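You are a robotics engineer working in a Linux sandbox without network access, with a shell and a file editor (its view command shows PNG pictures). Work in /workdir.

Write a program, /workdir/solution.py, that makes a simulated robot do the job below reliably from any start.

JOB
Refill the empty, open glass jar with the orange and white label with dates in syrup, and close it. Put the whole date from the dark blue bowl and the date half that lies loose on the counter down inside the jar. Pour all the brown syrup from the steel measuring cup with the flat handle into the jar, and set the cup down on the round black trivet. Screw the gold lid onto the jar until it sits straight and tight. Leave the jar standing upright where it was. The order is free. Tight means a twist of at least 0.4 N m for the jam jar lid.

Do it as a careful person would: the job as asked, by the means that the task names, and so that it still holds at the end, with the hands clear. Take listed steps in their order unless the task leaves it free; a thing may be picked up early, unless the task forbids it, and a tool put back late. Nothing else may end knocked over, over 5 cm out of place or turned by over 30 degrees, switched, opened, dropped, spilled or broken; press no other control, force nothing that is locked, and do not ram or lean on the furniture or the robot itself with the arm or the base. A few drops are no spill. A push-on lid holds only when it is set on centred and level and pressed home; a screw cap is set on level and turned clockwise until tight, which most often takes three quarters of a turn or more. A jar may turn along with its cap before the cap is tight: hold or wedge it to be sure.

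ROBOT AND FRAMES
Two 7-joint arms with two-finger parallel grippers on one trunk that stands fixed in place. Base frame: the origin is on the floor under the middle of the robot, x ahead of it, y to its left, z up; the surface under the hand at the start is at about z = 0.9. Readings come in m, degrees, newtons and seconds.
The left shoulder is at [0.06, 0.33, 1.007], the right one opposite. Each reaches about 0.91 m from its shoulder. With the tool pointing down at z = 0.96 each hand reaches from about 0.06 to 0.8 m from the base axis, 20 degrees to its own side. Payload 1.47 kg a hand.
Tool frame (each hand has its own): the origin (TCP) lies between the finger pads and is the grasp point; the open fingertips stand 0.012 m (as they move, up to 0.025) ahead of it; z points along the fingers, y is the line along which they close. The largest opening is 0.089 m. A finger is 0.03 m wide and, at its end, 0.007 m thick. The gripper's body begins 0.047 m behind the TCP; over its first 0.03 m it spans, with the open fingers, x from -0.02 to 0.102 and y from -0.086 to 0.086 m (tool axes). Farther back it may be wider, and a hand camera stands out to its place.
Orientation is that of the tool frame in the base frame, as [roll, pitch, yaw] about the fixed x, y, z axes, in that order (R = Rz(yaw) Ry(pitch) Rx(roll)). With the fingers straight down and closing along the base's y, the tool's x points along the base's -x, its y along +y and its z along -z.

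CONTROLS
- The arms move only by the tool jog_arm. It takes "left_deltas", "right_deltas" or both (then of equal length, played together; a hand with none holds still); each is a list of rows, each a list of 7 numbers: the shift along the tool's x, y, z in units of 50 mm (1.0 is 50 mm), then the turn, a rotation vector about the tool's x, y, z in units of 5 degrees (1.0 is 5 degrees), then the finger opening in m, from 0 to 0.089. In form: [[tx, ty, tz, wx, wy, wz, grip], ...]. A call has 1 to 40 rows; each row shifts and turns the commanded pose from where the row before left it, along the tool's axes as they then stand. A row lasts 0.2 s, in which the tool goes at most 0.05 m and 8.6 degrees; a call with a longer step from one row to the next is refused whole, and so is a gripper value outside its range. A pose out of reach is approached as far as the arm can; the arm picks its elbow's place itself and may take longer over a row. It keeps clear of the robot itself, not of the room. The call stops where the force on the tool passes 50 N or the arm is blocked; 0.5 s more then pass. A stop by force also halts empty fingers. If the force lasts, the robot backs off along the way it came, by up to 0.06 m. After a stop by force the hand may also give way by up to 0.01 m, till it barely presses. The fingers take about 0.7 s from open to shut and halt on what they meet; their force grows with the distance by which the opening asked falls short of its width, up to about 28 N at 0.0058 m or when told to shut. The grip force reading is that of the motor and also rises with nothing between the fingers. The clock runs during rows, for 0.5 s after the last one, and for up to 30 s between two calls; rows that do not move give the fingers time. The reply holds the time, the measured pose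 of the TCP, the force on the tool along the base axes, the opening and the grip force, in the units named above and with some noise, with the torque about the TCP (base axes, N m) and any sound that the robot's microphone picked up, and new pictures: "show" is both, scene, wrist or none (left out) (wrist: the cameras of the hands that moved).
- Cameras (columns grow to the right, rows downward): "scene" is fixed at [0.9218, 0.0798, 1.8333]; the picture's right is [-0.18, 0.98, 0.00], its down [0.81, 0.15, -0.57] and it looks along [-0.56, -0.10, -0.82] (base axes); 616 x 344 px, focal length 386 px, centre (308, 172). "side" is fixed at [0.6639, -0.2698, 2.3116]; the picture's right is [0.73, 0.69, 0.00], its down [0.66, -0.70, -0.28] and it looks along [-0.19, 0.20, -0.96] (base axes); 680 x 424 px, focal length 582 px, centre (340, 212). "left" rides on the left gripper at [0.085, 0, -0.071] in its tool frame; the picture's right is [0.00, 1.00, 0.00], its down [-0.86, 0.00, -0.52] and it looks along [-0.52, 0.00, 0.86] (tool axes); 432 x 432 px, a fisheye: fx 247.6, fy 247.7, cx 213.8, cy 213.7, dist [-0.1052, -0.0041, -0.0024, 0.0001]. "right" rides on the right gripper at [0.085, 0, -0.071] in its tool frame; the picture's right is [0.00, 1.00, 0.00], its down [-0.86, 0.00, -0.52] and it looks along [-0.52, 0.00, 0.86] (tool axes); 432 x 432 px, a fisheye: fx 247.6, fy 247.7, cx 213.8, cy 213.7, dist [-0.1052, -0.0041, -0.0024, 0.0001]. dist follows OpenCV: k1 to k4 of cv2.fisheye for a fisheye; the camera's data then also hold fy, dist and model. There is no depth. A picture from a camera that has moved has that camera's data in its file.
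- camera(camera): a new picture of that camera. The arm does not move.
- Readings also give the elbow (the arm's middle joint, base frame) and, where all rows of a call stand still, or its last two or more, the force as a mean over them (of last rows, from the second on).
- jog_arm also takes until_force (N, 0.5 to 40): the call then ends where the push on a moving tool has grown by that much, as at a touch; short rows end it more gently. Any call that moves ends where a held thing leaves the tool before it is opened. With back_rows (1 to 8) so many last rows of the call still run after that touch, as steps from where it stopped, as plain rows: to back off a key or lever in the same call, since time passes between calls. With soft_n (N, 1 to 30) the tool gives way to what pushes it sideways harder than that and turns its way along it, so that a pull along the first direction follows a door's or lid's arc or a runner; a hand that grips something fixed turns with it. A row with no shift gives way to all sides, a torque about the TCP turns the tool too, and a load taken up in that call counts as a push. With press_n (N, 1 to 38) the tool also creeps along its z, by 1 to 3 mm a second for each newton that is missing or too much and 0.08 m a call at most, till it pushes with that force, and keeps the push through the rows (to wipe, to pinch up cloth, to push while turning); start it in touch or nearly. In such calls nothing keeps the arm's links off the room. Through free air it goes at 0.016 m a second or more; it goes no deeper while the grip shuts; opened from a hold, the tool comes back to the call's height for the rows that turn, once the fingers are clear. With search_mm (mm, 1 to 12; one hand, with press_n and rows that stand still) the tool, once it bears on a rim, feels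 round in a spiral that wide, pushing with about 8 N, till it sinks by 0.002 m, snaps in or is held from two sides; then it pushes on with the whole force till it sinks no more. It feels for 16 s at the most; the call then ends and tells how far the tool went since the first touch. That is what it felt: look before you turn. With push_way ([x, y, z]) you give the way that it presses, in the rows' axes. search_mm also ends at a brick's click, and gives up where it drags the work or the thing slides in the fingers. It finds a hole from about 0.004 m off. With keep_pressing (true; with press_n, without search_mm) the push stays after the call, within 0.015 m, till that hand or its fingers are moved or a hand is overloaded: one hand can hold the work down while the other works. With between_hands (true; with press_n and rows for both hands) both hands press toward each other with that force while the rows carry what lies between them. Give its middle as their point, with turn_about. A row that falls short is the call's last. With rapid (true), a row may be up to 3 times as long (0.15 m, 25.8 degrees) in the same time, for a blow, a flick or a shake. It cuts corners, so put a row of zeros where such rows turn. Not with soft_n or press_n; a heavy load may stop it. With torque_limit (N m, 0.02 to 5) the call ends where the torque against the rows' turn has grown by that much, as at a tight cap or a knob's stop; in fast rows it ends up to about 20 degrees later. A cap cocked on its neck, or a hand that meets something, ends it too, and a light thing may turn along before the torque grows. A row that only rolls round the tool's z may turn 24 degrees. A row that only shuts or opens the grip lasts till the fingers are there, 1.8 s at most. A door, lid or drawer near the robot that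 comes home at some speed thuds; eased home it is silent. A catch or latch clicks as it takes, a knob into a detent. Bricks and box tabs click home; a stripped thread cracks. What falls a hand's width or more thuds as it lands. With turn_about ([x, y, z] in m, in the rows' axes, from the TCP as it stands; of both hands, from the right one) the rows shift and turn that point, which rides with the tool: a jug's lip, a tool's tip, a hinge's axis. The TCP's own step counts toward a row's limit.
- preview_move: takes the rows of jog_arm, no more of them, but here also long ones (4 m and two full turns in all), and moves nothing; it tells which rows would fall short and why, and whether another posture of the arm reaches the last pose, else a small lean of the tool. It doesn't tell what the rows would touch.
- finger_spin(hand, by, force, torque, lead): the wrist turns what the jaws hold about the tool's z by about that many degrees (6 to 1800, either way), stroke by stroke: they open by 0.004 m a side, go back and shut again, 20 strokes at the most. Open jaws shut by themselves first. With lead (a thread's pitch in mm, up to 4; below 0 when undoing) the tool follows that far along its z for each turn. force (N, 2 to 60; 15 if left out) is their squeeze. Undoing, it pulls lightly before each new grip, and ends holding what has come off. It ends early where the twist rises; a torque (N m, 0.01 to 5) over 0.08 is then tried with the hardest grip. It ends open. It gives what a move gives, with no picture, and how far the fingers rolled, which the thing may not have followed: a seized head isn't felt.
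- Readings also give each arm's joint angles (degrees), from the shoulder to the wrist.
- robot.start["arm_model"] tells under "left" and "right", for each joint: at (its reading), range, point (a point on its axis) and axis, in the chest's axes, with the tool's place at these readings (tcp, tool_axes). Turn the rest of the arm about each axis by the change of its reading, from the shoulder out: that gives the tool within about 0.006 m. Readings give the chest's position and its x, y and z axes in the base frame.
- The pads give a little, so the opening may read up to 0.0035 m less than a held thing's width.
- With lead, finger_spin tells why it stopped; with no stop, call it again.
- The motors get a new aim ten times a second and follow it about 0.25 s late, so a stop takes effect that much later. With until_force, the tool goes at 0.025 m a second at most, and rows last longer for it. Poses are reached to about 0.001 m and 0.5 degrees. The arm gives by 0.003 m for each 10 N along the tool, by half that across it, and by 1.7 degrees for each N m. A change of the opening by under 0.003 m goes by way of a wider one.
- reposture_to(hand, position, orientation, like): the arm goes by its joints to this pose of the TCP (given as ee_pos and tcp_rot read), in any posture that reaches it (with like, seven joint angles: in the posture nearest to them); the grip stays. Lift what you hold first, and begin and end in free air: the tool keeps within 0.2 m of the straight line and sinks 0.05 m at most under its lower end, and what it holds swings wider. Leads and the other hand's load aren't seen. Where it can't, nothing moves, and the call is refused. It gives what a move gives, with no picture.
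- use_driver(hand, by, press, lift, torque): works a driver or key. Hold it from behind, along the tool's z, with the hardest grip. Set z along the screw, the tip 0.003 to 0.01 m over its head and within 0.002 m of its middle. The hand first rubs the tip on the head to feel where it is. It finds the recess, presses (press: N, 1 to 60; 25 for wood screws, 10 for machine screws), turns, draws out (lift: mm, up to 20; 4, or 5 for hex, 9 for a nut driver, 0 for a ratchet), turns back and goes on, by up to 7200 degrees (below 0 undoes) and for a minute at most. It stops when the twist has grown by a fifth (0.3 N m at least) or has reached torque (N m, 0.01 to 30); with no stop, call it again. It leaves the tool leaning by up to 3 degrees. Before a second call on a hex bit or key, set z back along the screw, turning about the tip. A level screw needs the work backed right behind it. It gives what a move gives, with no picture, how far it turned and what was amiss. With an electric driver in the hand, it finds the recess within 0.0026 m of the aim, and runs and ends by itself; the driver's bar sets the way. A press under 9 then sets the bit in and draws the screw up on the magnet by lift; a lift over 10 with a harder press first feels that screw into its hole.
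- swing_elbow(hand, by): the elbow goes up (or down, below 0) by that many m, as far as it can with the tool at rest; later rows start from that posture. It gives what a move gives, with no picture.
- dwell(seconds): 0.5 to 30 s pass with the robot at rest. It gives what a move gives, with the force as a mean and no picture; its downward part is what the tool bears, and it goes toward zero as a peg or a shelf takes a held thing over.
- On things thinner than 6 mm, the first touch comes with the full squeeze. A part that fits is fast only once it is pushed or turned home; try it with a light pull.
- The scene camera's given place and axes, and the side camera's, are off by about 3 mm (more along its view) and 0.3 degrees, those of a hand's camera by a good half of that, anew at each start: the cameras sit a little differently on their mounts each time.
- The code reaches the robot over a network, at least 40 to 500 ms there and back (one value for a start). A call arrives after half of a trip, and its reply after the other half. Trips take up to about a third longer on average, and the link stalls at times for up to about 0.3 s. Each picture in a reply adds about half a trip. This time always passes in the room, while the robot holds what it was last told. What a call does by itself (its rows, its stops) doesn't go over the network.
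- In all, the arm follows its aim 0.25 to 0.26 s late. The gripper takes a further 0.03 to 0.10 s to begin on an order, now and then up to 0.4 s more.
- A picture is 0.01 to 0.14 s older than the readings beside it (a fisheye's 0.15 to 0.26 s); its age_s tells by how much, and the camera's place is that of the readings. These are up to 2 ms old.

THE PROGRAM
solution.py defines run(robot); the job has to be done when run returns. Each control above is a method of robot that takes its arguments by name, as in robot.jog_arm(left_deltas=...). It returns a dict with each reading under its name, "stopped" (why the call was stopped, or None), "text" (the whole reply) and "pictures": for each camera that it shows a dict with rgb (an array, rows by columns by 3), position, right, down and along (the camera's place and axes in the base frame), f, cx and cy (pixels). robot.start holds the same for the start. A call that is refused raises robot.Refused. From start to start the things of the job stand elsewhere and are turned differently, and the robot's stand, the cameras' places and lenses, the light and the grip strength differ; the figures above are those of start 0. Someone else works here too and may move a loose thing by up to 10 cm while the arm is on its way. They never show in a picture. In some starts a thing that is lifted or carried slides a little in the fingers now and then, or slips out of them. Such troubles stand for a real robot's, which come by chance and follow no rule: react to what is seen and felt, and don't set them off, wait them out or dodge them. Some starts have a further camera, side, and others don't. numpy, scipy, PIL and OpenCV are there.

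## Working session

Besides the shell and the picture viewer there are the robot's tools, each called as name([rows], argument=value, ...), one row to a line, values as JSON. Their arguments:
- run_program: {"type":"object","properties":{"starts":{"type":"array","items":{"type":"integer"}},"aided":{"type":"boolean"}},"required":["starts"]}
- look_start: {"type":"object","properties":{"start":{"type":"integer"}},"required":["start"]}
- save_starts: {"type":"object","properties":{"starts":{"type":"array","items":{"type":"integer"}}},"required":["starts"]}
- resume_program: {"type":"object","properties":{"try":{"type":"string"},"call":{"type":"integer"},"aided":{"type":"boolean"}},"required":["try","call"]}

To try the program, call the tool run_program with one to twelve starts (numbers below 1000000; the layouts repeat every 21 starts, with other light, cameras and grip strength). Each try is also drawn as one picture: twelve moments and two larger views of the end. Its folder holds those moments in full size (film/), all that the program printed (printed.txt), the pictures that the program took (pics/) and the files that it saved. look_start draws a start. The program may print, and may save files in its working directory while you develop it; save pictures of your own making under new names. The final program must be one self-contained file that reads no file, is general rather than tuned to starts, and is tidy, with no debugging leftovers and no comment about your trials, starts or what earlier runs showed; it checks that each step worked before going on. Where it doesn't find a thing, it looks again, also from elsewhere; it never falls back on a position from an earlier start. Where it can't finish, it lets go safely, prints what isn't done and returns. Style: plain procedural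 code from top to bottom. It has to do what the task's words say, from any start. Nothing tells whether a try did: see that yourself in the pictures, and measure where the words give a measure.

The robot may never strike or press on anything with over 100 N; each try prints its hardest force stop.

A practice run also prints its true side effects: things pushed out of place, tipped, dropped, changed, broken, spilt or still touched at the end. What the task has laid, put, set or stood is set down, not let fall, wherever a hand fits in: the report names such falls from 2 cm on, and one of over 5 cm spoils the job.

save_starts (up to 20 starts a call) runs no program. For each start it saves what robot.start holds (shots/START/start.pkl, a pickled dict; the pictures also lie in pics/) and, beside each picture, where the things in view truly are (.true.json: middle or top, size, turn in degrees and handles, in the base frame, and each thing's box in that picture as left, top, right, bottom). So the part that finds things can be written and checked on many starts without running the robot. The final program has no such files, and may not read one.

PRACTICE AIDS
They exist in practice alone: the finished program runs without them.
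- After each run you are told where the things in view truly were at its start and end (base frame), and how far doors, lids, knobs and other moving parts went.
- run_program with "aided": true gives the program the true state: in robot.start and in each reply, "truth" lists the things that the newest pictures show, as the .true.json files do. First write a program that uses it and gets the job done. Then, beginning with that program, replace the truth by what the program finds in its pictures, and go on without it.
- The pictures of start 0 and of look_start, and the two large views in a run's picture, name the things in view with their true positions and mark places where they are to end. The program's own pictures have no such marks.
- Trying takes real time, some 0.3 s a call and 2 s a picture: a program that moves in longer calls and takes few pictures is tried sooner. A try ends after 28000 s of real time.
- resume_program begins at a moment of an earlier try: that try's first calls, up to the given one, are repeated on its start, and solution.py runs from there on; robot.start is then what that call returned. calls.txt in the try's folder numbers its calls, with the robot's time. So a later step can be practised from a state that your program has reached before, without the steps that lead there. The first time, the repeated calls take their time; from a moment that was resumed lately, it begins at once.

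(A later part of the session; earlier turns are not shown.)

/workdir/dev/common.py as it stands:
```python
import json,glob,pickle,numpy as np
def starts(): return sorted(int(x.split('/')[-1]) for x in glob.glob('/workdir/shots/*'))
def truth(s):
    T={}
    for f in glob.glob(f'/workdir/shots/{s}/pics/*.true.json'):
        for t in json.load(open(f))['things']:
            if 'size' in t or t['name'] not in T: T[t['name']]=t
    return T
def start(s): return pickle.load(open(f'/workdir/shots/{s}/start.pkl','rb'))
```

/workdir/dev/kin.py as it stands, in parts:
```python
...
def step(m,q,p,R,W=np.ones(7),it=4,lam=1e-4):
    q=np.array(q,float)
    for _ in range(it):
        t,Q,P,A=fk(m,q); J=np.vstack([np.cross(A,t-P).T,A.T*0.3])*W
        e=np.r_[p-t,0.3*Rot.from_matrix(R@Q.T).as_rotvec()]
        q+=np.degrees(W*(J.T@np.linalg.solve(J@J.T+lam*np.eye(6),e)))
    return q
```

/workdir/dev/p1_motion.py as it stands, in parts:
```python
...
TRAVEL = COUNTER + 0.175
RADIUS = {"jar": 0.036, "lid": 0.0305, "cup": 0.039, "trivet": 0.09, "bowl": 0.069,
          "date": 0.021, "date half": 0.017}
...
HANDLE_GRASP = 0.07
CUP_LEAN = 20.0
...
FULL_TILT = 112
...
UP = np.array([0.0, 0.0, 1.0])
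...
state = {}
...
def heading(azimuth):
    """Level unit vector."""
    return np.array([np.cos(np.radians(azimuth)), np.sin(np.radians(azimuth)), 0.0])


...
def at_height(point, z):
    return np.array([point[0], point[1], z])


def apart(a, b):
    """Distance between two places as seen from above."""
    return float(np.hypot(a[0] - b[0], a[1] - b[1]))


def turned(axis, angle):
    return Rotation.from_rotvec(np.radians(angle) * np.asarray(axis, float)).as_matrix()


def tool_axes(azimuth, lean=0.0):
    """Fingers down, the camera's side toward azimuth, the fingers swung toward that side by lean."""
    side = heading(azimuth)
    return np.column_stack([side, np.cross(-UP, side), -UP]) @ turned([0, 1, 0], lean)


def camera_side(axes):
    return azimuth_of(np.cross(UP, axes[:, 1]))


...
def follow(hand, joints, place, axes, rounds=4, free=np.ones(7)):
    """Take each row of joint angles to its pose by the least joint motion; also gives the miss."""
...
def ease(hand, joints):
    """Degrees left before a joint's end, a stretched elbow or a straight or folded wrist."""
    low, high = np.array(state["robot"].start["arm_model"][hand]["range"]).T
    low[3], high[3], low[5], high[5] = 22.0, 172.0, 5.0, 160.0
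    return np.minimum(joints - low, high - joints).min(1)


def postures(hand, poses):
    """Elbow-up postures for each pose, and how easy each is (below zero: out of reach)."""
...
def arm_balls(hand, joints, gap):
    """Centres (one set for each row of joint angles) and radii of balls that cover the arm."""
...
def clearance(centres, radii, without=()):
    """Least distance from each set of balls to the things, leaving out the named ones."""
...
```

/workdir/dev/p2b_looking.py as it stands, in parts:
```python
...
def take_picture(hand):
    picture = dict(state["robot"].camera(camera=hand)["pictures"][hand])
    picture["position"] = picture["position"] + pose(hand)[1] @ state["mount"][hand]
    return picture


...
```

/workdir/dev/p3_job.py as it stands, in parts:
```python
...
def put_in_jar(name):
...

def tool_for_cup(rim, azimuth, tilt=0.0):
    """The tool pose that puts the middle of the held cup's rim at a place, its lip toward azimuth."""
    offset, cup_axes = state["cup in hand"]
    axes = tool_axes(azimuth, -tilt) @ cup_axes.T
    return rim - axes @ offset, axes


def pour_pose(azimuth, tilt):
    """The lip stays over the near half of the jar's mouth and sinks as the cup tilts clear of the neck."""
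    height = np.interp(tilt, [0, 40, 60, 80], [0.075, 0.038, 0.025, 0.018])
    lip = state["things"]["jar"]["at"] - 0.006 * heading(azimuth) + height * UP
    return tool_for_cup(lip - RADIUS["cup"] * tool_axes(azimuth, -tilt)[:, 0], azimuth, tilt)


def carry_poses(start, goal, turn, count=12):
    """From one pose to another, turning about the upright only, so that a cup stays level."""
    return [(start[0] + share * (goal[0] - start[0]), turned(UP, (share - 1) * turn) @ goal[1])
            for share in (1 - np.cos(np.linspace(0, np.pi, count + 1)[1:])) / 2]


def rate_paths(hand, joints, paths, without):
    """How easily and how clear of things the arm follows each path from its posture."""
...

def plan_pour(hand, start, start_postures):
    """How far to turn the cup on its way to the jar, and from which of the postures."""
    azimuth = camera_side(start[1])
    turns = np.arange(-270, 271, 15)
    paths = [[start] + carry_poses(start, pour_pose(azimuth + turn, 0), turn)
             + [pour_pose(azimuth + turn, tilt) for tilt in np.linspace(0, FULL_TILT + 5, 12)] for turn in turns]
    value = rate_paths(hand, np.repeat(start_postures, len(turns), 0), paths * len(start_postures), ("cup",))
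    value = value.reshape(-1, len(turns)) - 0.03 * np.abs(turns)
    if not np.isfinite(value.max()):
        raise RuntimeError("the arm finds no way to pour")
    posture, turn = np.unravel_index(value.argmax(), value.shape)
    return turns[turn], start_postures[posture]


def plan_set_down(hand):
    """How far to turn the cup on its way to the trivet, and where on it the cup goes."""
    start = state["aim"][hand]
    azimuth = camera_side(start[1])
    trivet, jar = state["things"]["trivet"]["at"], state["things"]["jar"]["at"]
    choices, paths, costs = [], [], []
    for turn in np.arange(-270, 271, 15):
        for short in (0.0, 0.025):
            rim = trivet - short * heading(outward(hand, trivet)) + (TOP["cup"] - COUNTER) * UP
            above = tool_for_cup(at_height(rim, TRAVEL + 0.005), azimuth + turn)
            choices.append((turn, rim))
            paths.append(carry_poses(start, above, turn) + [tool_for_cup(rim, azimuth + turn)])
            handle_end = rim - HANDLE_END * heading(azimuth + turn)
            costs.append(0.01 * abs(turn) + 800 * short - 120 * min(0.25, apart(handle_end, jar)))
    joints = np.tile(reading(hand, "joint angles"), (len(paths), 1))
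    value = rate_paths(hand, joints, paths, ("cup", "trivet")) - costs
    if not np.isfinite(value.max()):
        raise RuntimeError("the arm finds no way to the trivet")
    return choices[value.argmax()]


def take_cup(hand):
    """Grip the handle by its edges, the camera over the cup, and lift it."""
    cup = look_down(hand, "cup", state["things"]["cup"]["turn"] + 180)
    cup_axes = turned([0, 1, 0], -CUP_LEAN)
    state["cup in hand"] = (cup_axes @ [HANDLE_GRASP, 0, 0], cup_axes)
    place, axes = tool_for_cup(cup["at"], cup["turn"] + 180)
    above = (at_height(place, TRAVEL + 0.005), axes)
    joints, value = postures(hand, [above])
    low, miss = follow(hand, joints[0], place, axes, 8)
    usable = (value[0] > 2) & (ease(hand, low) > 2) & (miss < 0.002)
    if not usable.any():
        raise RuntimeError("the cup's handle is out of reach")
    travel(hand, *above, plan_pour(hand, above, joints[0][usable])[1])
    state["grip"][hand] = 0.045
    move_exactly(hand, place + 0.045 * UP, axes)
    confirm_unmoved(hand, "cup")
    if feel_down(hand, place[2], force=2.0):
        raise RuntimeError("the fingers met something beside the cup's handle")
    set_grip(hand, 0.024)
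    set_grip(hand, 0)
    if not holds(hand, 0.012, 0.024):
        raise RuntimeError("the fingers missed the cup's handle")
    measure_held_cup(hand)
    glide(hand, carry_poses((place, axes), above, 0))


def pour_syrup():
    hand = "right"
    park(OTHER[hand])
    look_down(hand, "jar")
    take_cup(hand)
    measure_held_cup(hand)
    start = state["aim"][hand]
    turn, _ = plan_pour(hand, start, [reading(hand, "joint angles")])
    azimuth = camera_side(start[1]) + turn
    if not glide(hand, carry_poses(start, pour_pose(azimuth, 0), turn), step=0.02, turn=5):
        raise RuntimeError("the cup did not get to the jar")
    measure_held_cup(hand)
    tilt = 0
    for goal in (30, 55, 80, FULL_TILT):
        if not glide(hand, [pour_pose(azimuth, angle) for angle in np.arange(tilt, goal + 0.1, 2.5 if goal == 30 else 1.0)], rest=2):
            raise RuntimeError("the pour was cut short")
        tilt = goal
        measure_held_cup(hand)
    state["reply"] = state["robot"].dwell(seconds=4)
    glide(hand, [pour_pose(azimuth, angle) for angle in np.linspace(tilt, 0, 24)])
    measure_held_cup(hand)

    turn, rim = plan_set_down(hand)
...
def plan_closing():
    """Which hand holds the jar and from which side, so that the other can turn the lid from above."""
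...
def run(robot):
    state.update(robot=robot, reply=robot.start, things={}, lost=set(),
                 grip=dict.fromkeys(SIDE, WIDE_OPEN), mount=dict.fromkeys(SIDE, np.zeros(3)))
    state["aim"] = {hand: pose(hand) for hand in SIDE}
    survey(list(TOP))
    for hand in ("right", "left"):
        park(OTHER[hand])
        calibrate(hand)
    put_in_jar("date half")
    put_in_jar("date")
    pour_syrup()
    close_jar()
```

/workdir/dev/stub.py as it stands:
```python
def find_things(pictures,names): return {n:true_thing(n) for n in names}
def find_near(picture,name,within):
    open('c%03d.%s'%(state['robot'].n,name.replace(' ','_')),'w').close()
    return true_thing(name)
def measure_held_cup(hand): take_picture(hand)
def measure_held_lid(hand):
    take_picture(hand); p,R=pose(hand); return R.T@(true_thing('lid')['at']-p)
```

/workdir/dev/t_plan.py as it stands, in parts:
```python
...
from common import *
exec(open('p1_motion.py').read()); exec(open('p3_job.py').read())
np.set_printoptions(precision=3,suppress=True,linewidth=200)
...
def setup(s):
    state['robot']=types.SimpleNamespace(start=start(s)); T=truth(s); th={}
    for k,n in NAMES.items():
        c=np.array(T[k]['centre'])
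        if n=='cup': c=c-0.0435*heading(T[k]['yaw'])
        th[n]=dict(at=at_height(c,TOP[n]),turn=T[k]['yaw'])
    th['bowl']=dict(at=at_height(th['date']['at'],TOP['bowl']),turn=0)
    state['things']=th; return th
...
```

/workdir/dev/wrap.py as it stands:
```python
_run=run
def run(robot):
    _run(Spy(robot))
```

```bash
cd /workdir/dev; cat > t_plan3.py <<'EOF'
from t_plan import *
for s in map(int,sys.argv[1:]):
    th=setup(s); h='right'; cup=th['cup']; del th['date'],th['date half']
    print(s,{k:(np.round(v['at'][:2],3).tolist(),v['turn']) for k,v in th.items()})
    cup_axes = turned([0, 1, 0], -CUP_LEAN)
    state["cup in hand"] = (cup_axes @ [HANDLE_GRASP, 0, 0], cup_axes)
    place, axes = tool_for_cup(cup["at"], cup["turn"] + 180)
    above = (at_height(place, TRAVEL + 0.005), axes)
    joints, value = postures(h, [above]); low, miss = follow(h, joints[0], place, axes, 8)
    usable = (value[0] > 2) & (ease(h, low) > 2) & (miss < 0.002)
    print(np.round(joints[0][usable]))
    az0=camera_side(axes)
    for q0 in joints[0][usable][:1]:
      for turn in range(-270,271,30):
        az=az0+turn; q=q0[None]; o=[]
        for ph,path in (('carry',carry_poses(above,pour_pose(az,0),turn)),('pour',[pour_pose(az,t) for t in np.linspace(0,117,12)])):
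            e=99;room=9;eq=None
            for p,R in path:
                q,m=follow(h,q,p,R,5); ee=ease(h,q)[0] if m[0]<0.002 else -100
                if ee<e: e=ee; eq=q[0].round()
                c,r=arm_balls(h,q,0.02); room=min(room,clearance(c,r,('cup',))[0],(c[0,:,2]-r).min()-0.9)
            o.append(f'{ph} e{e:4.0f} room{room:6.3f} {eq}')
        print(turn,round((az+180)%360-180),*o)
EOF
python3 t_plan3.py 4 11 15
```

```text
4 {'lid': ([0.34, -0.1], -90.0), 'cup': ([0.357, -0.398], -160.0), 'jar': ([0.298, 0.024], 56.0), 'trivet': ([0.398, 0.285], 28.0), 'bowl': ([0.693, -0.058], 0)}
[[-38. -58.   0. 146.  17.  82. -59.]
 [-38. -58.   0. 146.  17.  82. -59.]
 [-38. -58.   0. 146.  17.  82. -59.]]
-270 110 carry e -37 room-0.071 [-137. -103.    2.  106.   73.  197.  185.] pour e -37 room-0.008 [-137. -103.    2.  106.   73.  197.  185.]
-240 140 carry e -28 room-0.075 [-103.  -87.   40.   97.   89.  158.  203.] pour e -33 room-0.161 [-100. -140.  -13.  100.   58.  114.  208.]
-210 170 carry e -14 room-0.074 [-101.  -74.   55.   75.   85.  147.  189.] pour e -44 room-0.225 [ -75. -160.    8.  133.   71.   89.  206.]
-180 -160 carry e  -2 room-0.074 [-104.  -66.   67.   51.   83.  142.  177.] pour e -63 room-0.260 [ -43. -179.   42.  161.  103.   78.  198.]
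-150 -130 carry e   7 room-0.074 [-108.  -62.   74.   29.   83.  141.  164.] pour e -24 room-0.196 [   6. -140.   98.  175.  153.   52.  150.]
-120 -100 carry e  20 room-0.091 [-91. -67.  65.  42.  74. 138. 131.] pour e  -2 room-0.070 [-27. -76.  50. 174. 144. 104.  81.]
-90 -70 carry e  23 room-0.108 [-39. -72.  13. 149.  25.  86. -38.] pour e  26 room-0.092 [-63. -37.  63. 146. 107. 134.  54.]
-60 -40 carry e  22 room-0.121 [-40. -94.  38. 130.  48. 111.  12.] pour e   8 room-0.118 [-103.  -38.  103.  112.   95.  152.   48.]
-30 -10 carry e  20 room-0.122 [-37. -96.  39. 124.  55. 115.  12.] pour e  -8 room-0.117 [-122.  -53.  122.   75.  100.  168.   54.]
0 20 carry e  22 room-0.046 [-34. -75.   9. 150.  24.  91. -47.] pour e-100 room-0.053 [-137.  -70.  134.   23.  130.  173.   87.]
30 50 carry e  23 room 0.034 [-29. -74.  11. 149.  27.  92. -52.] pour e-100 room-0.007 [-120.  -63.  135.   10.   19.  177.  -23.]
60 80 carry e  25 room 0.051 [-25. -65.   8. 147.  25.  88. -62.] pour e-100 room-0.013 [-107.  -74.  116.    7.  -19.  167.  -86.]
90 110 carry e  26 room 0.061 [-35. -58.   1. 146.  18.  83. -61.] pour e  -7 room-0.026 [ 65.  56.  39.  56. -97. 167. -62.]
120 140 carry e  27 room 0.062 [-37. -58.   0. 145.  17.  82. -59.] pour e  10 room-0.035 [ 52.  35.  54.  97. -86. 150. -48.]
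150 170 carry e  27 room 0.063 [-36. -58.   0. 145.  17.  82. -60.] pour e  37 room-0.090 [  6. -43.  80. 135. -59.  72. -60.]
180 -160 carry e  27 room 0.063 [-36. -58.   0. 145.  17.  82. -60.] pour e  -5 room-0.015 [  9. -93.  67. 168. -19.   0. -93.]
210 -130 carry e   7 room 0.055 [  43.   44.   30.   36.  -16.  123. -168.] pour e -81 room-0.053 [  70.  -19.    1.  177.   22.  -76. -188.]
240 -100 carry e -14 room 0.049 [  49.   38.   32.   47.  -23.  119. -189.] pour e-140 room-0.021 [  43.  -50.  -11.  168.  117.   52. -315.]
270 -70 carry e -36 room 0.049 [  49.   23.   33.   71.  -22.  107. -211.] pour e-136 room 0.054 [  28.  -14.  -15.  145.   88.   97. -311.]
11 {'lid': ([0.34, -0.05], -90.0), 'cup': ([0.407, -0.317], -117.0), 'jar': ([0.375, 0.1], 42.0), 'trivet': ([0.44, 0.316], -59.0), 'bowl': ([0.693, -0.008], 0)}
[[ -24.  -34.    0.  132.   20.   82.  -89.]
 [ -24.  -34.    0.  132.   20.   82.  -89.]
 [ -24.  -34.    0.  132.   20.   82.  -89.]
 [  28.  -46.  -35.  133.   -7.   78.  -62.]
 [  28.  -46.  -35.  133.   -7.   78.  -62.]
 [  28.  -46.  -35.  133.   -7.   78.  -62.]
 [ -79.  -46.   35.  128.   43.  100. -114.]
 [ -79.  -46.   35.  128.   43.  100. -114.]
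 [ -79.  -46.   35.  128.   43.  100. -114.]]
-270 153 carry e -46 room-0.034 [-109.  -59.   81.   57.   81.  129.  221.] pour e -52 room-0.131 [ -65. -131.   38.   99.   49.   81.  227.]
-240 -177 carry e-100 room-0.023 [-131.  -58.  102.   15.   67.  137.  173.] pour e-100 room-0.082 [-136.  -58.  127.   15.   60.  131.  215.]
-210 -147 carry e-100 room-0.035 [-110.  -57.   96.   34.   51.  130.  141.] pour e-135 room 0.012 [-187.  -91.  106. -113.    3.   73.  256.]
-180 -117 carry e-100 room-0.045 [-116.  -59.  101.   13.   55.  131.  130.] pour e-100 room 0.022 [-121.  -59.  126.   13.   42.  133.  157.]
-150 -87 carry e-100 room-0.065 [-96. -59.  93.  32.  50. 124. 115.] pour e-100 room 0.031 [-114.  -60.  118.    7.   44.  132.  136.]
-120 -57 carry e  14 room-0.082 [-86. -62.  84.  36.  55. 121. 100.] pour e  14 room-0.025 [-86. -62.  84.  36.  55. 121. 100.]
-90 -27 carry e  30 room-0.114 [-23. -54.  19. 142.  31.  78. -54.] pour e  12 room-0.109 [-133.  -53.  135.   67.  112.  148.   69.]
-60 3 carry e  29 room-0.098 [-21. -59.  23. 143.  35.  80. -49.] pour e-100 room-0.098 [-142.  -62.  136.    7.   99.  150.   71.]
-30 33 carry e  30 room-0.022 [-20. -53.  18. 142.  32.  80. -62.] pour e-100 room-0.022 [-127.  -55.  134.   15.   51.  159.   13.]
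0 63 carry e  34 room 0.058 [-15. -47.  20. 138.  33.  79. -67.] pour e-100 room-0.028 [-119.  -58.  128.   12.   22.  157.  -34.]
30 93 carry e  38 room 0.083 [-18. -37.   8. 134.  25.  81. -85.] pour e-100 room-0.024 [ 53.  48.  41.  29. -59. 147. -38.]
60 123 carry e  40 room 0.083 [-23. -34.   0. 132.  20.  82. -89.] pour e  13 room-0.027 [  78.   66.   12.   35. -100.  142.  -83.]
90 153 carry e  40 room 0.083 [-23. -34.   0. 132.  20.  82. -90.] pour e  36 room-0.021 [ 65.  29.  28.  96. -92. 124. -57.]
120 -177 carry e-100 room 0.050 [  32.   54.   28.   19.   -7.  122. -126.] pour e-100 room-0.039 [  28.   43.   29.   44.   -5.  110. -130.]
150 -147 carry e-100 room 0.009 [  38.   56.   27.   14.  -10.  128. -139.] pour e-100 room 0.007 [  46.   59.   25.   14.  -15.  127. -154.]
180 -117 carry e-100 room 0.014 [  40.   47.   32.   32.  -16.  123. -156.] pour e-135 room-0.226 [  97.  144.   48. -113.   14.   46. -215.]
210 -87 carry e-100 room 0.028 [  53.   54.   29.   17.  -26.  131. -181.] pour e-139 room 0.037 [  22.  -11.    4.  142.  111.   78. -314.]
240 -57 carry e -52 room 0.049 [  57.   45.   39.   37.  -42.  117. -227.] pour e-121 room 0.059 [ -43.   48.   83.  114.   56.   68. -296.]
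270 -27 carry e -75 room 0.039 [  40.   16.   42.   84.  -29.   91. -250.] pour e-111 room 0.039 [  -1.   53.   46.   69.   54.  111. -286.]
15 {'lid': ([0.34, -0.15], -90.0), 'cup': ([0.449, -0.438], -34.0), 'jar': ([0.335, 0.011], -97.0), 'trivet': ([0.417, 0.214], -54.0), 'bowl': ([0.693, -0.108], 0)}
[[ -21.   17.    0.   75.    5.  107. -166.]
 [ -21.   17.    0.   75.    5.  107. -166.]
 [ -21.   17.    0.   75.    5.  107. -166.]
 [ -48.   20.   35.   75.   -4.  107. -159.]
 [ -48.   20.   35.   75.   -4.  107. -159.]]
-270 -124 carry e-100 room 0.008 [-120.  -56.  121.   15.   47.  134.  166.] pour e-100 room-0.034 [-113.  -52.  124.   28.   38.  129.  163.]
-240 -94 carry e  13 room-0.037 [ -20.   15.   -0.   78.    6.  106. -162.] pour e  11 room-0.018 [-13. -37.  23. 161. 113.  94.  55.]
-210 -64 carry e  13 room-0.083 [ -20.   15.   -0.   78.    6.  106. -162.] pour e  40 room-0.079 [-44.  -2.  52. 132.  85. 110.  49.]
-180 -34 carry e  12 room-0.111 [ -20.   15.   -0.   78.    6.  106. -163.] pour e  10 room-0.111 [-124.  -37.  124.   97.   90.  150.   50.]
-150 -4 carry e  12 room-0.084 [ -20.   15.   -0.   78.    6.  106. -163.] pour e  -5 room-0.084 [-139.  -57.  142.   54.  101.  165.   66.]
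-120 26 carry e  11 room-0.004 [ -20.   15.   -0.   78.    5.  106. -164.] pour e-100 room-0.005 [-143.  -62.  163.   10.   67.  168.   54.]
-90 56 carry e  11 room 0.065 [ -20.   15.   -0.   77.    5.  107. -164.] pour e-100 room-0.008 [-123.  -66.  125.    4.    7.  176.  -49.]
-60 86 carry e  10 room 0.083 [ -20.   16.    0.   77.    5.  107. -165.] pour e-100 room 0.003 [-98. -68. 114.  28. -18. 151. -84.]
-30 116 carry e  10 room 0.083 [ -20.   16.    0.   77.    5.  107. -165.] pour e  -0 room 0.002 [ 58.  49.  41.  69. -92. 160. -57.]
0 146 carry e  10 room 0.083 [ -20.   16.    0.   76.    5.  107. -165.] pour e  20 room-0.031 [ 42.  27.  58. 109. -87. 140. -49.]
30 176 carry e   9 room 0.083 [ -20.   16.    0.   76.    5.  107. -166.] pour e  27 room-0.049 [  6. -55.  71. 145. -60.  51. -60.]
60 -154 carry e   9 room 0.076 [ -20.   16.    0.   76.    5.  107. -166.] pour e -30 room-0.015 [  -2.  -84.   71.  174.    8.  -25. -116.]
90 -124 carry e-100 room 0.059 [  49.   54.   25.   17.  -22.  131. -179.] pour e-100 room-0.049 [  46.   47.   24.   29.  -17.  125. -178.]
120 -94 carry e -21 room 0.049 [  43.   39.   40.   48.  -29.  119. -196.] pour e-135 room 0.012 [  17.  -33.   -2.  160.  107.   78. -310.]
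150 -64 carry e -42 room 0.049 [  34.   22.   48.   77.  -28.  105. -217.] pour e-136 room 0.059 [  -0.   -1.    9.  132.   84.  108. -311.]
180 -34 carry e -75 room 0.008 [  27.   -4.   47.  103.  -16.   87. -250.] pour e-130 room 0.008 [   5.   25.   12.   98.   69.  125. -305.]
210 -4 carry e-113 room 0.011 [  37.  -28.   31.  124.   -5.   73. -288.] pour e-135 room 0.011 [  31.   10.    8.   85.   31.  116. -310.]
240 26 carry e-150 room 0.077 [  49.  -43.   14.  139.   -2.   66. -325.] pour e-160 room-0.005 [  46.    7.    1.   84.   13.  120. -335.]
270 56 carry e-190 room 0.072 [  55.  -48.   -5.  144.   -2.   64. -365.] pour e-195 room-0.016 [  55.   45.   -5.   32.   -5.  158. -370.]
```

```bash
cd /workdir/dev; python3 - <<'EOF'
import re
s=open('p3_job.py').read()
old=s[s.index('def tool_for_cup'):s.index('def carry_poses')]
new='''def tool_for_cup(rim, azimuth, tipping=np.eye(3)):
    """The tool pose that puts the middle of the held cup's rim at a place, its handle away from azimuth."""
    offset, cup_axes = state["cup in hand"]
    axes = tipping @ tool_axes(azimuth) @ cup_axes.T
    return rim - axes @ offset, axes


def pour_pose(azimuth, side, tilt):
    """The lip stays over the near half of the jar's mouth and sinks as the cup tilts clear of the neck."""
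    way = heading(azimuth + side)
    tipping = turned(np.cross(UP, way), tilt)
    height = np.interp(tilt, [0, 40, 60, 80], [0.075, 0.038, 0.025, 0.018])
    lip = state["things"]["jar"]["at"] - 0.006 * way + height * UP
    return tool_for_cup(lip - RADIUS["cup"] * tipping @ way, azimuth, tipping)


'''
s=s.replace(old,new)
old=s[s.index('def plan_pour'):s.index('def plan_set_down')]
new='''def plan_pour(hand, start, start_postures):
    """How far to turn the cup on its way to the jar, over which side to pour, and from which posture."""
    azimuth = camera_side(start[1])
    choices = [(turn, side) for turn in range(-240, 241, 20) for side in (-90, -45, 0, 45, 90)]
    paths = [[start] + carry_poses(start, pour_pose(azimuth + turn, side, 0), turn)
             + [pour_pose(azimuth + turn, side, tilt) for tilt in np.linspace(0, FULL_TILT + 5, 10)]
             for turn, side in choices]
    value = rate_paths(hand, np.repeat(start_postures, len(paths), 0), paths * len(start_postures), ("cup",))
    value = value.reshape(-1, len(paths)) - 0.03 * np.abs(choices)[:, 0]
    if not np.isfinite(value.max()):
        raise RuntimeError("the arm finds no way to pour")
    posture, choice = np.unravel_index(value.argmax(), value.shape)
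    return *choices[choice], start_postures[posture]


'''
s=s.replace(old,new)
open('p3_job.py','w').write(s)
EOF
cat > t_plan2.py <<'EOF'
from t_plan import *
for s in (list(map(int,sys.argv[1:])) or starts()):
    th=setup(s); t0=time.time(); h='right'; cup=th['cup']; del th['date'],th['date half']
    cup_axes = turned([0, 1, 0], -CUP_LEAN)
    state["cup in hand"] = (cup_axes @ [HANDLE_GRASP, 0, 0], cup_axes)
    place, axes = tool_for_cup(cup["at"], cup["turn"] + 180)
    above = (at_height(place, TRAVEL + 0.005), axes)
    joints, value = postures(h, [above]); low, miss = follow(h, joints[0], place, axes, 8)
    usable = (value[0] > 2) & (ease(h, low) > 2) & (miss < 0.002)
    try:
        turn,side,q=plan_pour(h,above,np.unique(joints[0][usable].round(1),axis=0)); az=camera_side(axes)+turn; e0=ease(h,q[None])[0]; q=q[None]; e=99; far=0; room=9; j3=0
        for p,R in carry_poses(above,pour_pose(az,side,0),turn)+[pour_pose(az,side,t) for t in list(range(0,115,5))+list(range(110,-1,-5))]:
            q,m=follow(h,q,p,R); e=min(e,ease(h,q)[0]); c,r=arm_balls(h,q,0.02); far=max(far,(c[0,:,0]+r).max()); room=min(room,clearance(c,r,('cup',))[0]); j3=max(j3,abs(q[0,2]))
        state['aim']={h:(p,R)}; state['reply']={'right_joint angles':q[0]}
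        t2,rim=plan_set_down(h); th['cup']=dict(at=rim,turn=az+t2+180)
        H,a,tq=plan_closing()
        print(s,f"e0 {e0:.0f} turn {turn} side {side} way {(az+side+180)%360-180:.0f} e {e:.0f} far {far:.2f} room {room:.3f} j3 {j3:.0f} | t2 {t2} off {apart(rim,th['trivet']['at']):.3f} | {H} {a} {tq[6]:.0f}  {time.time()-t0:.1f}s")
    except RuntimeError as x: print(s,x)
EOF
python3 t_plan2.py; grep -n "swing_elbow" *.py | head
```

```text
0 e0 61 turn 60 side -45 way -67 e 46 far 0.55 room 0.056 j3 74 | t2 15 off 0.000 | left 0 42  0.7s
1 e0 34 turn -80 side 0 way -58 e 28 far 0.53 room 0.046 j3 45 | t2 30 off 0.000 | right -60 -7  0.7s
2 e0 45 turn 0 side 45 way 122 e 39 far 0.55 room 0.061 j3 35 | t2 -60 off 0.000 | left 10 14  0.7s
3 e0 44 turn -60 side -45 way -54 e 31 far 0.50 room 0.009 j3 64 | t2 15 off 0.000 | left 60 -6  0.8s
4 e0 26 turn 140 side -45 way 115 e 4 far 0.51 room 0.013 j3 35 | t2 -150 off 0.000 | right -170 -118  0.5s
5 e0 47 turn -140 side -45 way -62 e 38 far 0.48 room 0.058 j3 45 | t2 60 off 0.000 | left 40 14  0.7s
6 e0 22 turn -40 side 0 way 124 e 23 far 0.62 room 0.063 j3 40 | t2 -75 off 0.000 | left 0 42  0.7s
7 e0 46 turn 0 side 0 way -60 e 43 far 0.54 room 0.049 j3 84 | t2 45 off 0.000 | left -100 123  0.7s
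8 e0 44 turn 60 side 0 way -79 e 44 far 0.53 room 0.049 j3 68 | t2 30 off 0.000 | left -100 121  0.7s
9 e0 12 turn 40 side 45 way -86 e 12 far 0.68 room 0.060 j3 44 | t2 180 off 0.000 | left -100 121  0.6s
10 e0 20 turn 120 side -45 way -81 e 21 far 0.55 room 0.050 j3 72 | t2 15 off 0.000 | left -10 46  0.7s
11 e0 40 turn -60 side -45 way -42 e 28 far 0.55 room 0.013 j3 70 | t2 30 off 0.000 | left 50 4  0.7s
13 e0 30 turn -60 side 45 way 126 e 29 far 0.56 room 0.051 j3 54 | t2 -30 off 0.000 | left -100 123  0.7s
14 e0 31 turn -80 side -45 way -93 e 24 far 0.54 room 0.057 j3 36 | t2 45 off 0.000 | left 0 35  0.6s
15 e0 9 turn 20 side -45 way 121 e 9 far 0.62 room 0.032 j3 32 | t2 -180 off 0.000 | left 60 -9  0.6s
16 e0 49 turn 0 side 0 way -81 e 32 far 0.49 room 0.049 j3 22 | t2 90 off 0.000 | left -10 51  0.8s
17 e0 19 turn -40 side 0 way 118 e 20 far 0.63 room 0.063 j3 58 | t2 -60 off 0.000 | left -20 49  0.7s
18 e0 8 turn 40 side 45 way -98 e 8 far 0.69 room 0.061 j3 45 | t2 270 off 0.000 | left -110 120  0.5s
19 e0 51 turn 0 side 0 way -75 e 33 far 0.55 room 0.049 j3 51 | t2 75 off 0.000 | left 20 21  0.7s
```

```bash
cd /workdir/dev; python3 - <<'EOF'
s=open('p3_job.py').read()
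s=s.replace('plan_pour(hand, above, joints[0][usable])[1])','plan_pour(hand, above, np.unique(joints[0][usable].round(2), axis=0))[2])')
s=s.replace('turn, _ = plan_pour(','turn, side, _ = plan_pour(')
s=s.replace('pour_pose(azimuth, 0)','pour_pose(azimuth, side, 0)').replace('pour_pose(azimuth, angle)','pour_pose(azimuth, side, angle)')
open('p3_job.py','w').write(s)
EOF
cat > build.sh <<'EOF'
#!/bin/bash
# build.sh stub | spy | final
cd /workdir/dev
case $1 in
 stub) cat p1_motion.py p2b_looking.py p3_job.py aid.py stub.py wrap.py > ../solution.py;;
 spy) cat p1_motion.py p2_vision.py p2b_looking.py p3_job.py aid.py wrap.py > ../solution.py;;
 final) cat p1_motion.py p2_vision.py p2b_looking.py p3_job.py > ../solution.py;;
esac
python3 -m py_compile ../solution.py; wc -l ../solution.py
EOF
chmod +x build.sh; ./build.sh stub
```

```text
797 ../solution.py
```

run_program(starts=[0], aided=true)

```text
start 0: the program ran to its end; ended at 339 s after 195 calls; force stops 0; side effects: none; picture: runs/011_start0/film.png
truly, at the start (base frame, m): date middle [0.693, -0.058, 0.916], turned -90.0 degrees; orange marmalade jar middle [0.491, 0.052, 0.951], turned -177.0 degrees; date half middle [0.309, 0.081, 0.906], turned 168.0 degrees; measuring cup middle [0.455, -0.251, 0.926], turned 98.0 degrees; trivet middle [0.359, 0.233, 0.909], turned -5.0 degrees; jam jar lid middle [0.34, -0.1, 0.907], turned -90.0 degrees
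truly, at the end (base frame, m): date middle [0.494, 0.034, 0.912], turned -176.0 degrees; orange marmalade jar middle [0.491, 0.052, 0.951], turned -178.0 degrees; date half middle [0.495, 0.059, 0.91], turned 30.0 degrees; measuring cup middle [0.314, 0.238, 0.944], turned 173.0 degrees; trivet middle [0.359, 0.233, 0.909], turned -5.0 degrees; spatula middle [0.35, 0.559, 0.904], turned -90.0 degrees; apple middle [0.575, 0.585, 0.933], turned 10.0 degrees; apple middle [0.6, 0.49, 0.933], turned -40.0 degrees
truly, parts that move: pressure key slides from 0 (shut) to 2 (open) mm: -0 at the start, -0 to -0 on the way, -0 at the end; minutes dial turns from 0 (shut) to 270 (open) degrees: 0 at the start, 0 to 0 on the way, 0 at the end; steam key slides from 0 (shut) to 2 (open) mm: -0 at the start, -0 to -0 on the way, -0 at the end; stop key slides from 0 (shut) to 2 (open) mm: -0 at the start, -0 to -0 on the way, -0 at the end
```

View /workdir/runs/011_start0/film.png

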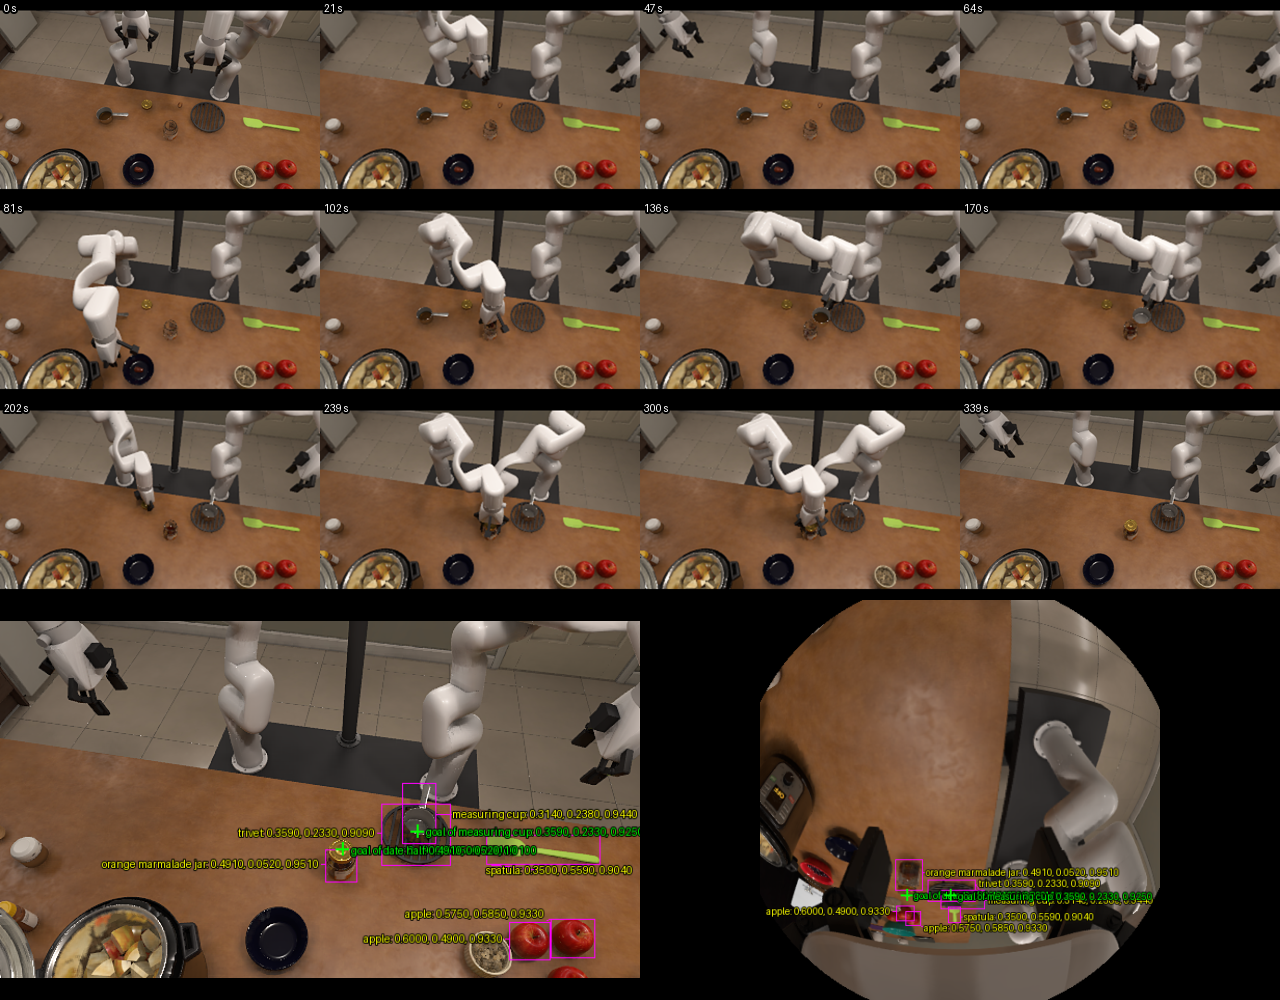

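```bash
cd /workdir/runs/011_start0; ls | head -80 | tr '\n' ' '; du -sh .; grep -v "^ *#" log.txt | grep -E "heard|stop|reach|REFUSED" | cut -c1-330; tail -42 log.txt | cut -c1-150
```

```text
c003.pkl c006.pkl c009.pkl c012.pkl c016.lid c016.pkl c019.lid c019.pkl c024.lid c024.pkl c027.lid c027.pkl c033.date_half c033.pkl c036.date_half c036.pkl c043.jar c043.pkl c045.jar c045.pkl c052.jar c052.pkl c055.date c055.pkl c059.date c059.pkl c066.jar c066.pkl c069.jar c069.pkl c077.jar c077.pkl c080.jar c080.pkl c083.cup c083.pkl c087.cup c087.pkl c091.pkl c093.pkl c095.pkl c097.pkl c099.pkl c101.pkl c103.pkl c106.pkl c108.pkl c116.cup c116.pkl c119.jar c119.pkl c122.lid c122.pkl c126.lid c126.pkl c137.jar c137.pkl c145.pkl c150.pkl c184.pkl c193.jar c193.pkl calls.txt film film.png log.txt pics printed.txt solution.py 23M	.
34 swing<travel<reach_around<put_in_jar r t53.7 p[0.3087 0.0811 1.0749] r[-179.9 0.2 167.9] F[-1 -0 0] T[0.00 0.02 -0.01] g0.0889 0.0 q[52 0 7 99 -0 81 -109]  
36 camera right take_picture<confirm_unmoved<reach_around<put_in_jar 
37 feel_down<reach_around r t58.4 p[0.3092 0.0809 0.9276] r[-179.8 0.1 168.0] F[-0 -0 1] T[-0.01 0.01 0.03] g0.0401 0.1 q[51 4 8 118 -1 57 -108]  
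48 set_grip<put_in_jar r t74.6 p[0.4907 0.0519 1.0301] r[-179.9 0.0 41.6] F[0 -0 -1] T[-0.01 0.03 0.00] g0.03 0.1 q[40 20 2 81 -1 79 0] heard: thud 
56 swing<travel<reach_around<put_in_jar r t83.0 p[0.6883 -0.0607 1.0754] r[169.0 -4.6 90.2] F[0 0 -1] T[0.00 0.00 0.01] g0.03 0.2 q[23 38 1 50 -1 81 -66]  
59 camera right take_picture<confirm_unmoved<reach_around<put_in_jar 
60 feel_down<reach_around r t89.0 p[0.6895 -0.0582 0.9366] r[169.0 -4.6 90.3] F[-0 0 -1] T[0.01 -0.01 0.03] g0.0398 0.1 q[22 36 2 76 -2 57 -66]  
110 feel_down<pour_syrup r t178.1 p[0.2870 0.2413 0.9693] r[179.9 -20.0 -6.5] F[0 0 -0] T[0.03 0.04 -0.02] g0.018 27.8 q[38 37 54 82 -50 80 104] stopped in row 11 (right hand): the force on the tool changed by as much as was asked; the commanded pose now lies on the row's line, as far along as the tool got 
123 swing<travel<reach_around<take_lid r t196.1 p[0.3397 -0.1003 1.0753] r[179.9 0.3 129.5] F[-0 0 -1] T[0.03 -0.02 -0.01] g0.0396 0.0 q[39 -23 0 121 -0 81 -90]  
126 camera right take_picture<confirm_unmoved<reach_around<take_lid 
127 feel_down<reach_around r t202.0 p[0.3405 -0.1010 0.9249] r[180.0 0.2 129.5] F[1 -0 -0] T[-0.01 -0.01 0.00] g0.0754 0.1 q[39 -18 1 142 0 55 -90]  
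148 feel_down<close_jar r t238.6 p[0.4912 0.0511 1.0210] r[-179.9 0.2 -0.3] F[0 -1 -0] T[0.02 0.00 -0.01] g0.0605 24.8 q[41 20 1 82 0 78 42] stopped in row 8 (right hand): the force on the tool changed by as much as was asked; the commanded pose now lies on the row's line, as far along as the tool got 
173 close_jar r t304.9 p[0.4908 0.0522 1.0155] r[179.7 -0.1 -1.8] F[0 1 -0] T[-0.08 0.08 -0.36] g0.0612 28.2 q[38 20 5 83 -2 77 45] stopped in row 13 (right hand): the torque grew by the amount asked; the commanded pose is now the measured one 
156 close_jar r t269.0 p[0.4913 0.0519 1.0152] r[-179.9 0.3 -35.8] F[1 -3 4] T[-0.07 -0.10 0.07] g0.061 28.5 q[43 20 -2 83 1 77 77]  
157 set_grip<close_jar r t270.7 p[0.4913 0.0518 1.0151] r[-179.9 0.2 -35.7] F[1 0 -0] T[-0.01 -0.01 0.00] g0.0722 0.0 q[43 20 -2 84 1 77 77]  
158 move<move_exactly r t273.5 p[0.4910 0.0527 1.0128] r[-180.0 0.1 35.8] F[1 1 0] T[0.01 -0.01 -0.04] g0.0722 0.0 q[36 20 7 84 -3 77 7]  
159 move<move_exactly r t274.6 p[0.4911 0.0513 1.0157] r[-180.0 0.1 35.8] F[1 0 0] T[-0.02 -0.02 0.02] g0.0722 0.0 q[36 20 7 83 -2 77 7]  
160 set_grip<close_jar r t276.0 p[0.4910 0.0516 1.0160] r[-179.8 0.0 35.8] F[0 -1 2] T[0.00 0.02 0.06] g0.06 28.0 q[36 20 7 83 -2 77 7]  
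161 close_jar r t280.7 p[0.4907 0.0516 1.0152] r[-179.8 0.1 -36.1] F[0 1 5] T[0.03 0.01 0.06] g0.06 28.3 q[42 20 -1 84 0 76 77]  
162 set_grip<close_jar r t282.4 p[0.4907 0.0516 1.0152] r[-179.8 0.1 -36.1] F[-1 -1 -0] T[0.01 0.00 -0.02] g0.0722 0.1 q[42 20 -1 84 0 76 77]  
163 move<move_exactly r t285.4 p[0.4919 0.0514 1.0137] r[179.9 0.3 36.0] F[-1 -1 -0] T[0.03 0.01 -0.01] g0.0722 0.0 q[35 20 8 83 -3 77 7]  
164 move<move_exactly r t286.5 p[0.4906 0.0525 1.0148] r[179.9 0.3 36.0] F[-1 -0 -0] T[0.04 0.01 -0.01] g0.0722 0.1 q[35 20 8 83 -3 77 8]  
165 move<move_exactly r t287.7 p[0.4916 0.0515 1.0160] r[179.9 0.3 36.0] F[-0 1 0] T[0.00 -0.01 -0.02] g0.0722 0.1 q[35 20 8 83 -3 78 7]  
166 set_grip<close_jar r t289.0 p[0.4913 0.0520 1.0162] r[180.0 0.3 36.1] F[-1 -1 1] T[0.01 0.00 -0.01] g0.0602 28.0 q[35 20 8 83 -3 78 7]  
167 close_jar r t293.6 p[0.4918 0.0518 1.0155] r[-180.0 0.0 -35.7] F[-1 -2 4] T[-0.03 0.07 0.06] g0.0602 27.7 q[41 20 0 83 -0 77 77]  
168 set_grip<close_jar r t295.4 p[0.4918 0.0517 1.0155] r[180.0 0.0 -35.8] F[-0 0 -1] T[0.00 0.01 -0.01] g0.0717 0.1 q[41 20 0 83 -0 77 77]  
169 move<move_exactly r t298.1 p[0.4909 0.0518 1.0131] r[179.8 0.3 35.9] F[-0 0 -1] T[0.00 0.02 0.03] g0.0717 0.0 q[34 20 9 83 -4 77 8]  
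170 move<move_exactly r t299.3 p[0.4899 0.0520 1.0155] r[179.8 0.3 35.9] F[0 -1 0] T[-0.01 -0.03 -0.02] g0.0717 0.1 q[34 20 10 83 -4 77 8]  
171 move<move_exactly r t300.4 p[0.4899 0.0520 1.0155] r[179.8 0.3 35.9] F[0 -0 -0] T[0.02 -0.02 0.00] g0.0717 0.1 q[34 20 10 83 -4 77 8]  
172 set_grip<close_jar r t301.8 p[0.4908 0.0521 1.0159] r[179.6 0.2 35.9] F[1 0 -0] T[0.01 -0.01 0.02] g0.0612 27.6 q[34 20 9 83 -4 77 8]  
173 close_jar r t304.9 p[0.4908 0.0522 1.0155] r[179.7 -0.1 -1.8] F[0 1 -0] T[-0.08 0.08 -0.36] g0.0612 28.2 q[38 20 5 83 -2 77 45] stopped in row 13 
174 set_grip<close_jar r t306.2 p[0.4909 0.0521 1.0152] r[179.6 -0.1 -1.5] F[-0 -0 0] T[0.00 -0.01 0.00] g0.0722 0.1 q[38 20 5 83 -2 77 44]  
175 move<move_exactly r t308.2 p[0.4909 0.0523 1.0158] r[180.0 -0.1 36.0] F[0 -0 0] T[-0.01 0.01 0.01] g0.0722 0.0 q[34 20 10 83 -4 77 8]  
176 set_grip<close_jar r t309.5 p[0.4909 0.0522 1.0160] r[180.0 -0.1 36.0] F[0 0 0] T[-0.02 0.03 -0.03] g0.0602 28.1 q[34 20 10 83 -4 77 8]  
177 close_jar r t310.7 p[0.4904 0.0517 1.0162] r[-180.0 -0.2 32.2] F[1 -1 1] T[0.02 -0.03 0.40] g0.0602 28.0 q[34 20 10 84 -3 77 11]  
178 close_jar r t311.9 p[0.4904 0.0518 1.0161] r[-180.0 -0.1 27.8] F[2 -1 -1] T[-0.02 0.04 0.49] g0.0602 28.2 q[34 20 9 84 -3 77 16]  
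179 close_jar r t313.8 p[0.4913 0.0524 1.0159] r[-180.0 -0.1 23.5] F[1 -1 -0] T[0.02 -0.04 0.64] g0.0602 27.1 q[35 20 8 83 -3 77 20]  
180 set_grip<close_jar r t315.9 p[0.4913 0.0523 1.0172] r[180.0 -0.1 22.5] F[0 0 0] T[0.00 0.01 0.00] g0.0754 0.0 q[35 20 8 83 -3 77 21]  
181 rise<close_jar r t317.8 p[0.4912 0.0524 1.1239] r[180.0 -0.1 22.6] F[0 0 0] T[-0.01 0.02 -0.04] g0.0754 0.2 q[36 25 9 58 -4 97 21]  
182 swing<travel<park<close_jar r t320.1 p[0.4105 -0.2238 1.2306] r[-179.8 4.1 -34.1] F[-0 0 -1] T[-0.04 -0.03 0.00] g0.0754 0.0 q[4 -11 8 84 5 110 48
183 swing<travel<park<close_jar r t321.8 p[0.3296 -0.4994 1.2371] r[-179.8 10.0 -90.1] F[-1 0 -1] T[-0.01 0.01 -0.04] g0.0754 0.1 q[-38 -16 -1 87 8 11
184 camera left take_picture<close_jar 
      # date [0.494, 0.034, 0.912] -176.0 155
      # lid [0.491, 0.052, 1.0] -132.0 0
185 set_grip<close_jar l t323.4 p[0.4867 0.0520 0.9466] r[179.9 -76.0 -0.2] F[0 0 1] T[0.00 0.01 0.00] g0.0887 0.0 q[46 -1 3 145 -117 55 148]  
186 move<close_jar l t325.0 p[0.4723 0.0522 0.9462] r[179.9 -76.0 -0.2] F[-0 0 -1] T[-0.02 -0.01 -0.01] g0.0887 0.1 q[47 -2 4 147 -115 56 147]  
187 rise<close_jar l t327.1 p[0.4714 0.0531 1.0756] r[180.0 -75.9 -0.2] F[-0 0 0] T[0.00 -0.02 0.00] g0.0887 0.1 q[46 -20 3 143 -101 47 123]  
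188 swing<travel<park<close_jar l t329.1 p[0.4004 0.2765 1.2063] r[-177.1 -46.3 75.5] F[-0 0 -0] T[-0.03 -0.01 0.02] g0.0887 0.1 q[10 -17 23 104 -38 1
189 swing<travel<park<close_jar l t331.6 p[0.3300 0.4993 1.2372] r[-180.0 9.7 89.9] F[-0 -0 1] T[0.00 -0.03 -0.01] g0.0887 0.1 q[-38 -16 -1 87 8 115 5
190 swing<travel<camera_over<look_down r t333.4 p[0.3792 -0.2505 1.2059] r[-177.7 4.6 -25.4] F[-1 0 0] T[0.01 0.00 -0.01] g0.0754 0.1 q[5 -20 4 97 6 1
191 swing<travel<camera_over<look_down r t334.9 p[0.4273 -0.0034 1.0744] r[179.7 0.3 41.6] F[0 -0 -1] T[-0.01 -0.02 -0.01] g0.0754 0.1 q[35 3 7 96 -1 
192 camera_over<look_down<close_jar r t335.8 p[0.4275 -0.0036 1.0746] r[-179.9 0.0 41.6] F[-1 0 1] T[0.00 0.01 -0.04] g0.0754 0.0 q[35 3 7 96 -0 81 0]
193 camera right take_picture<look_down<close_jar 
194 swing<travel<park<close_jar r t337.4 p[0.3795 -0.2512 1.2056] r[-178.1 4.3 -25.4] F[-0 0 -0] T[0.04 -0.04 -0.01] g0.0754 0.1 q[1 -20 7 97 7 106 34
195 swing<travel<park<close_jar r t338.9 p[0.3295 -0.5001 1.2372] r[180.0 10.2 -90.1] F[0 0 0] T[0.00 0.02 -0.04] g0.0754 0.0 q[-38 -16 -1 87 8 115 54
```

```bash
cd /workdir/dev; python3 - <<'EOF'
s=open('p3_job.py').read()
s=s[:s.index('    put_in_jar("date half")')]+'''    for step, arguments in ((put_in_jar, ["date half"]), (put_in_jar, ["date"]), (pour_syrup, []), (close_jar, [])):
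        for _ in range(2):
            try:
                step(*arguments)
                break
            except RuntimeError as trouble:
                print(state["reply"]["time_s"], trouble)
                if "moved" not in str(trouble):
                    take_picture("right")
                    take_picture("left")
                    return
'''
open('p3_job.py','w').write(s)
EOF
./build.sh stub; df -h /workdir | tail -1
```

```text
804 ../solution.py
/dev/vda        252G  1.6G   80G   2% /
```

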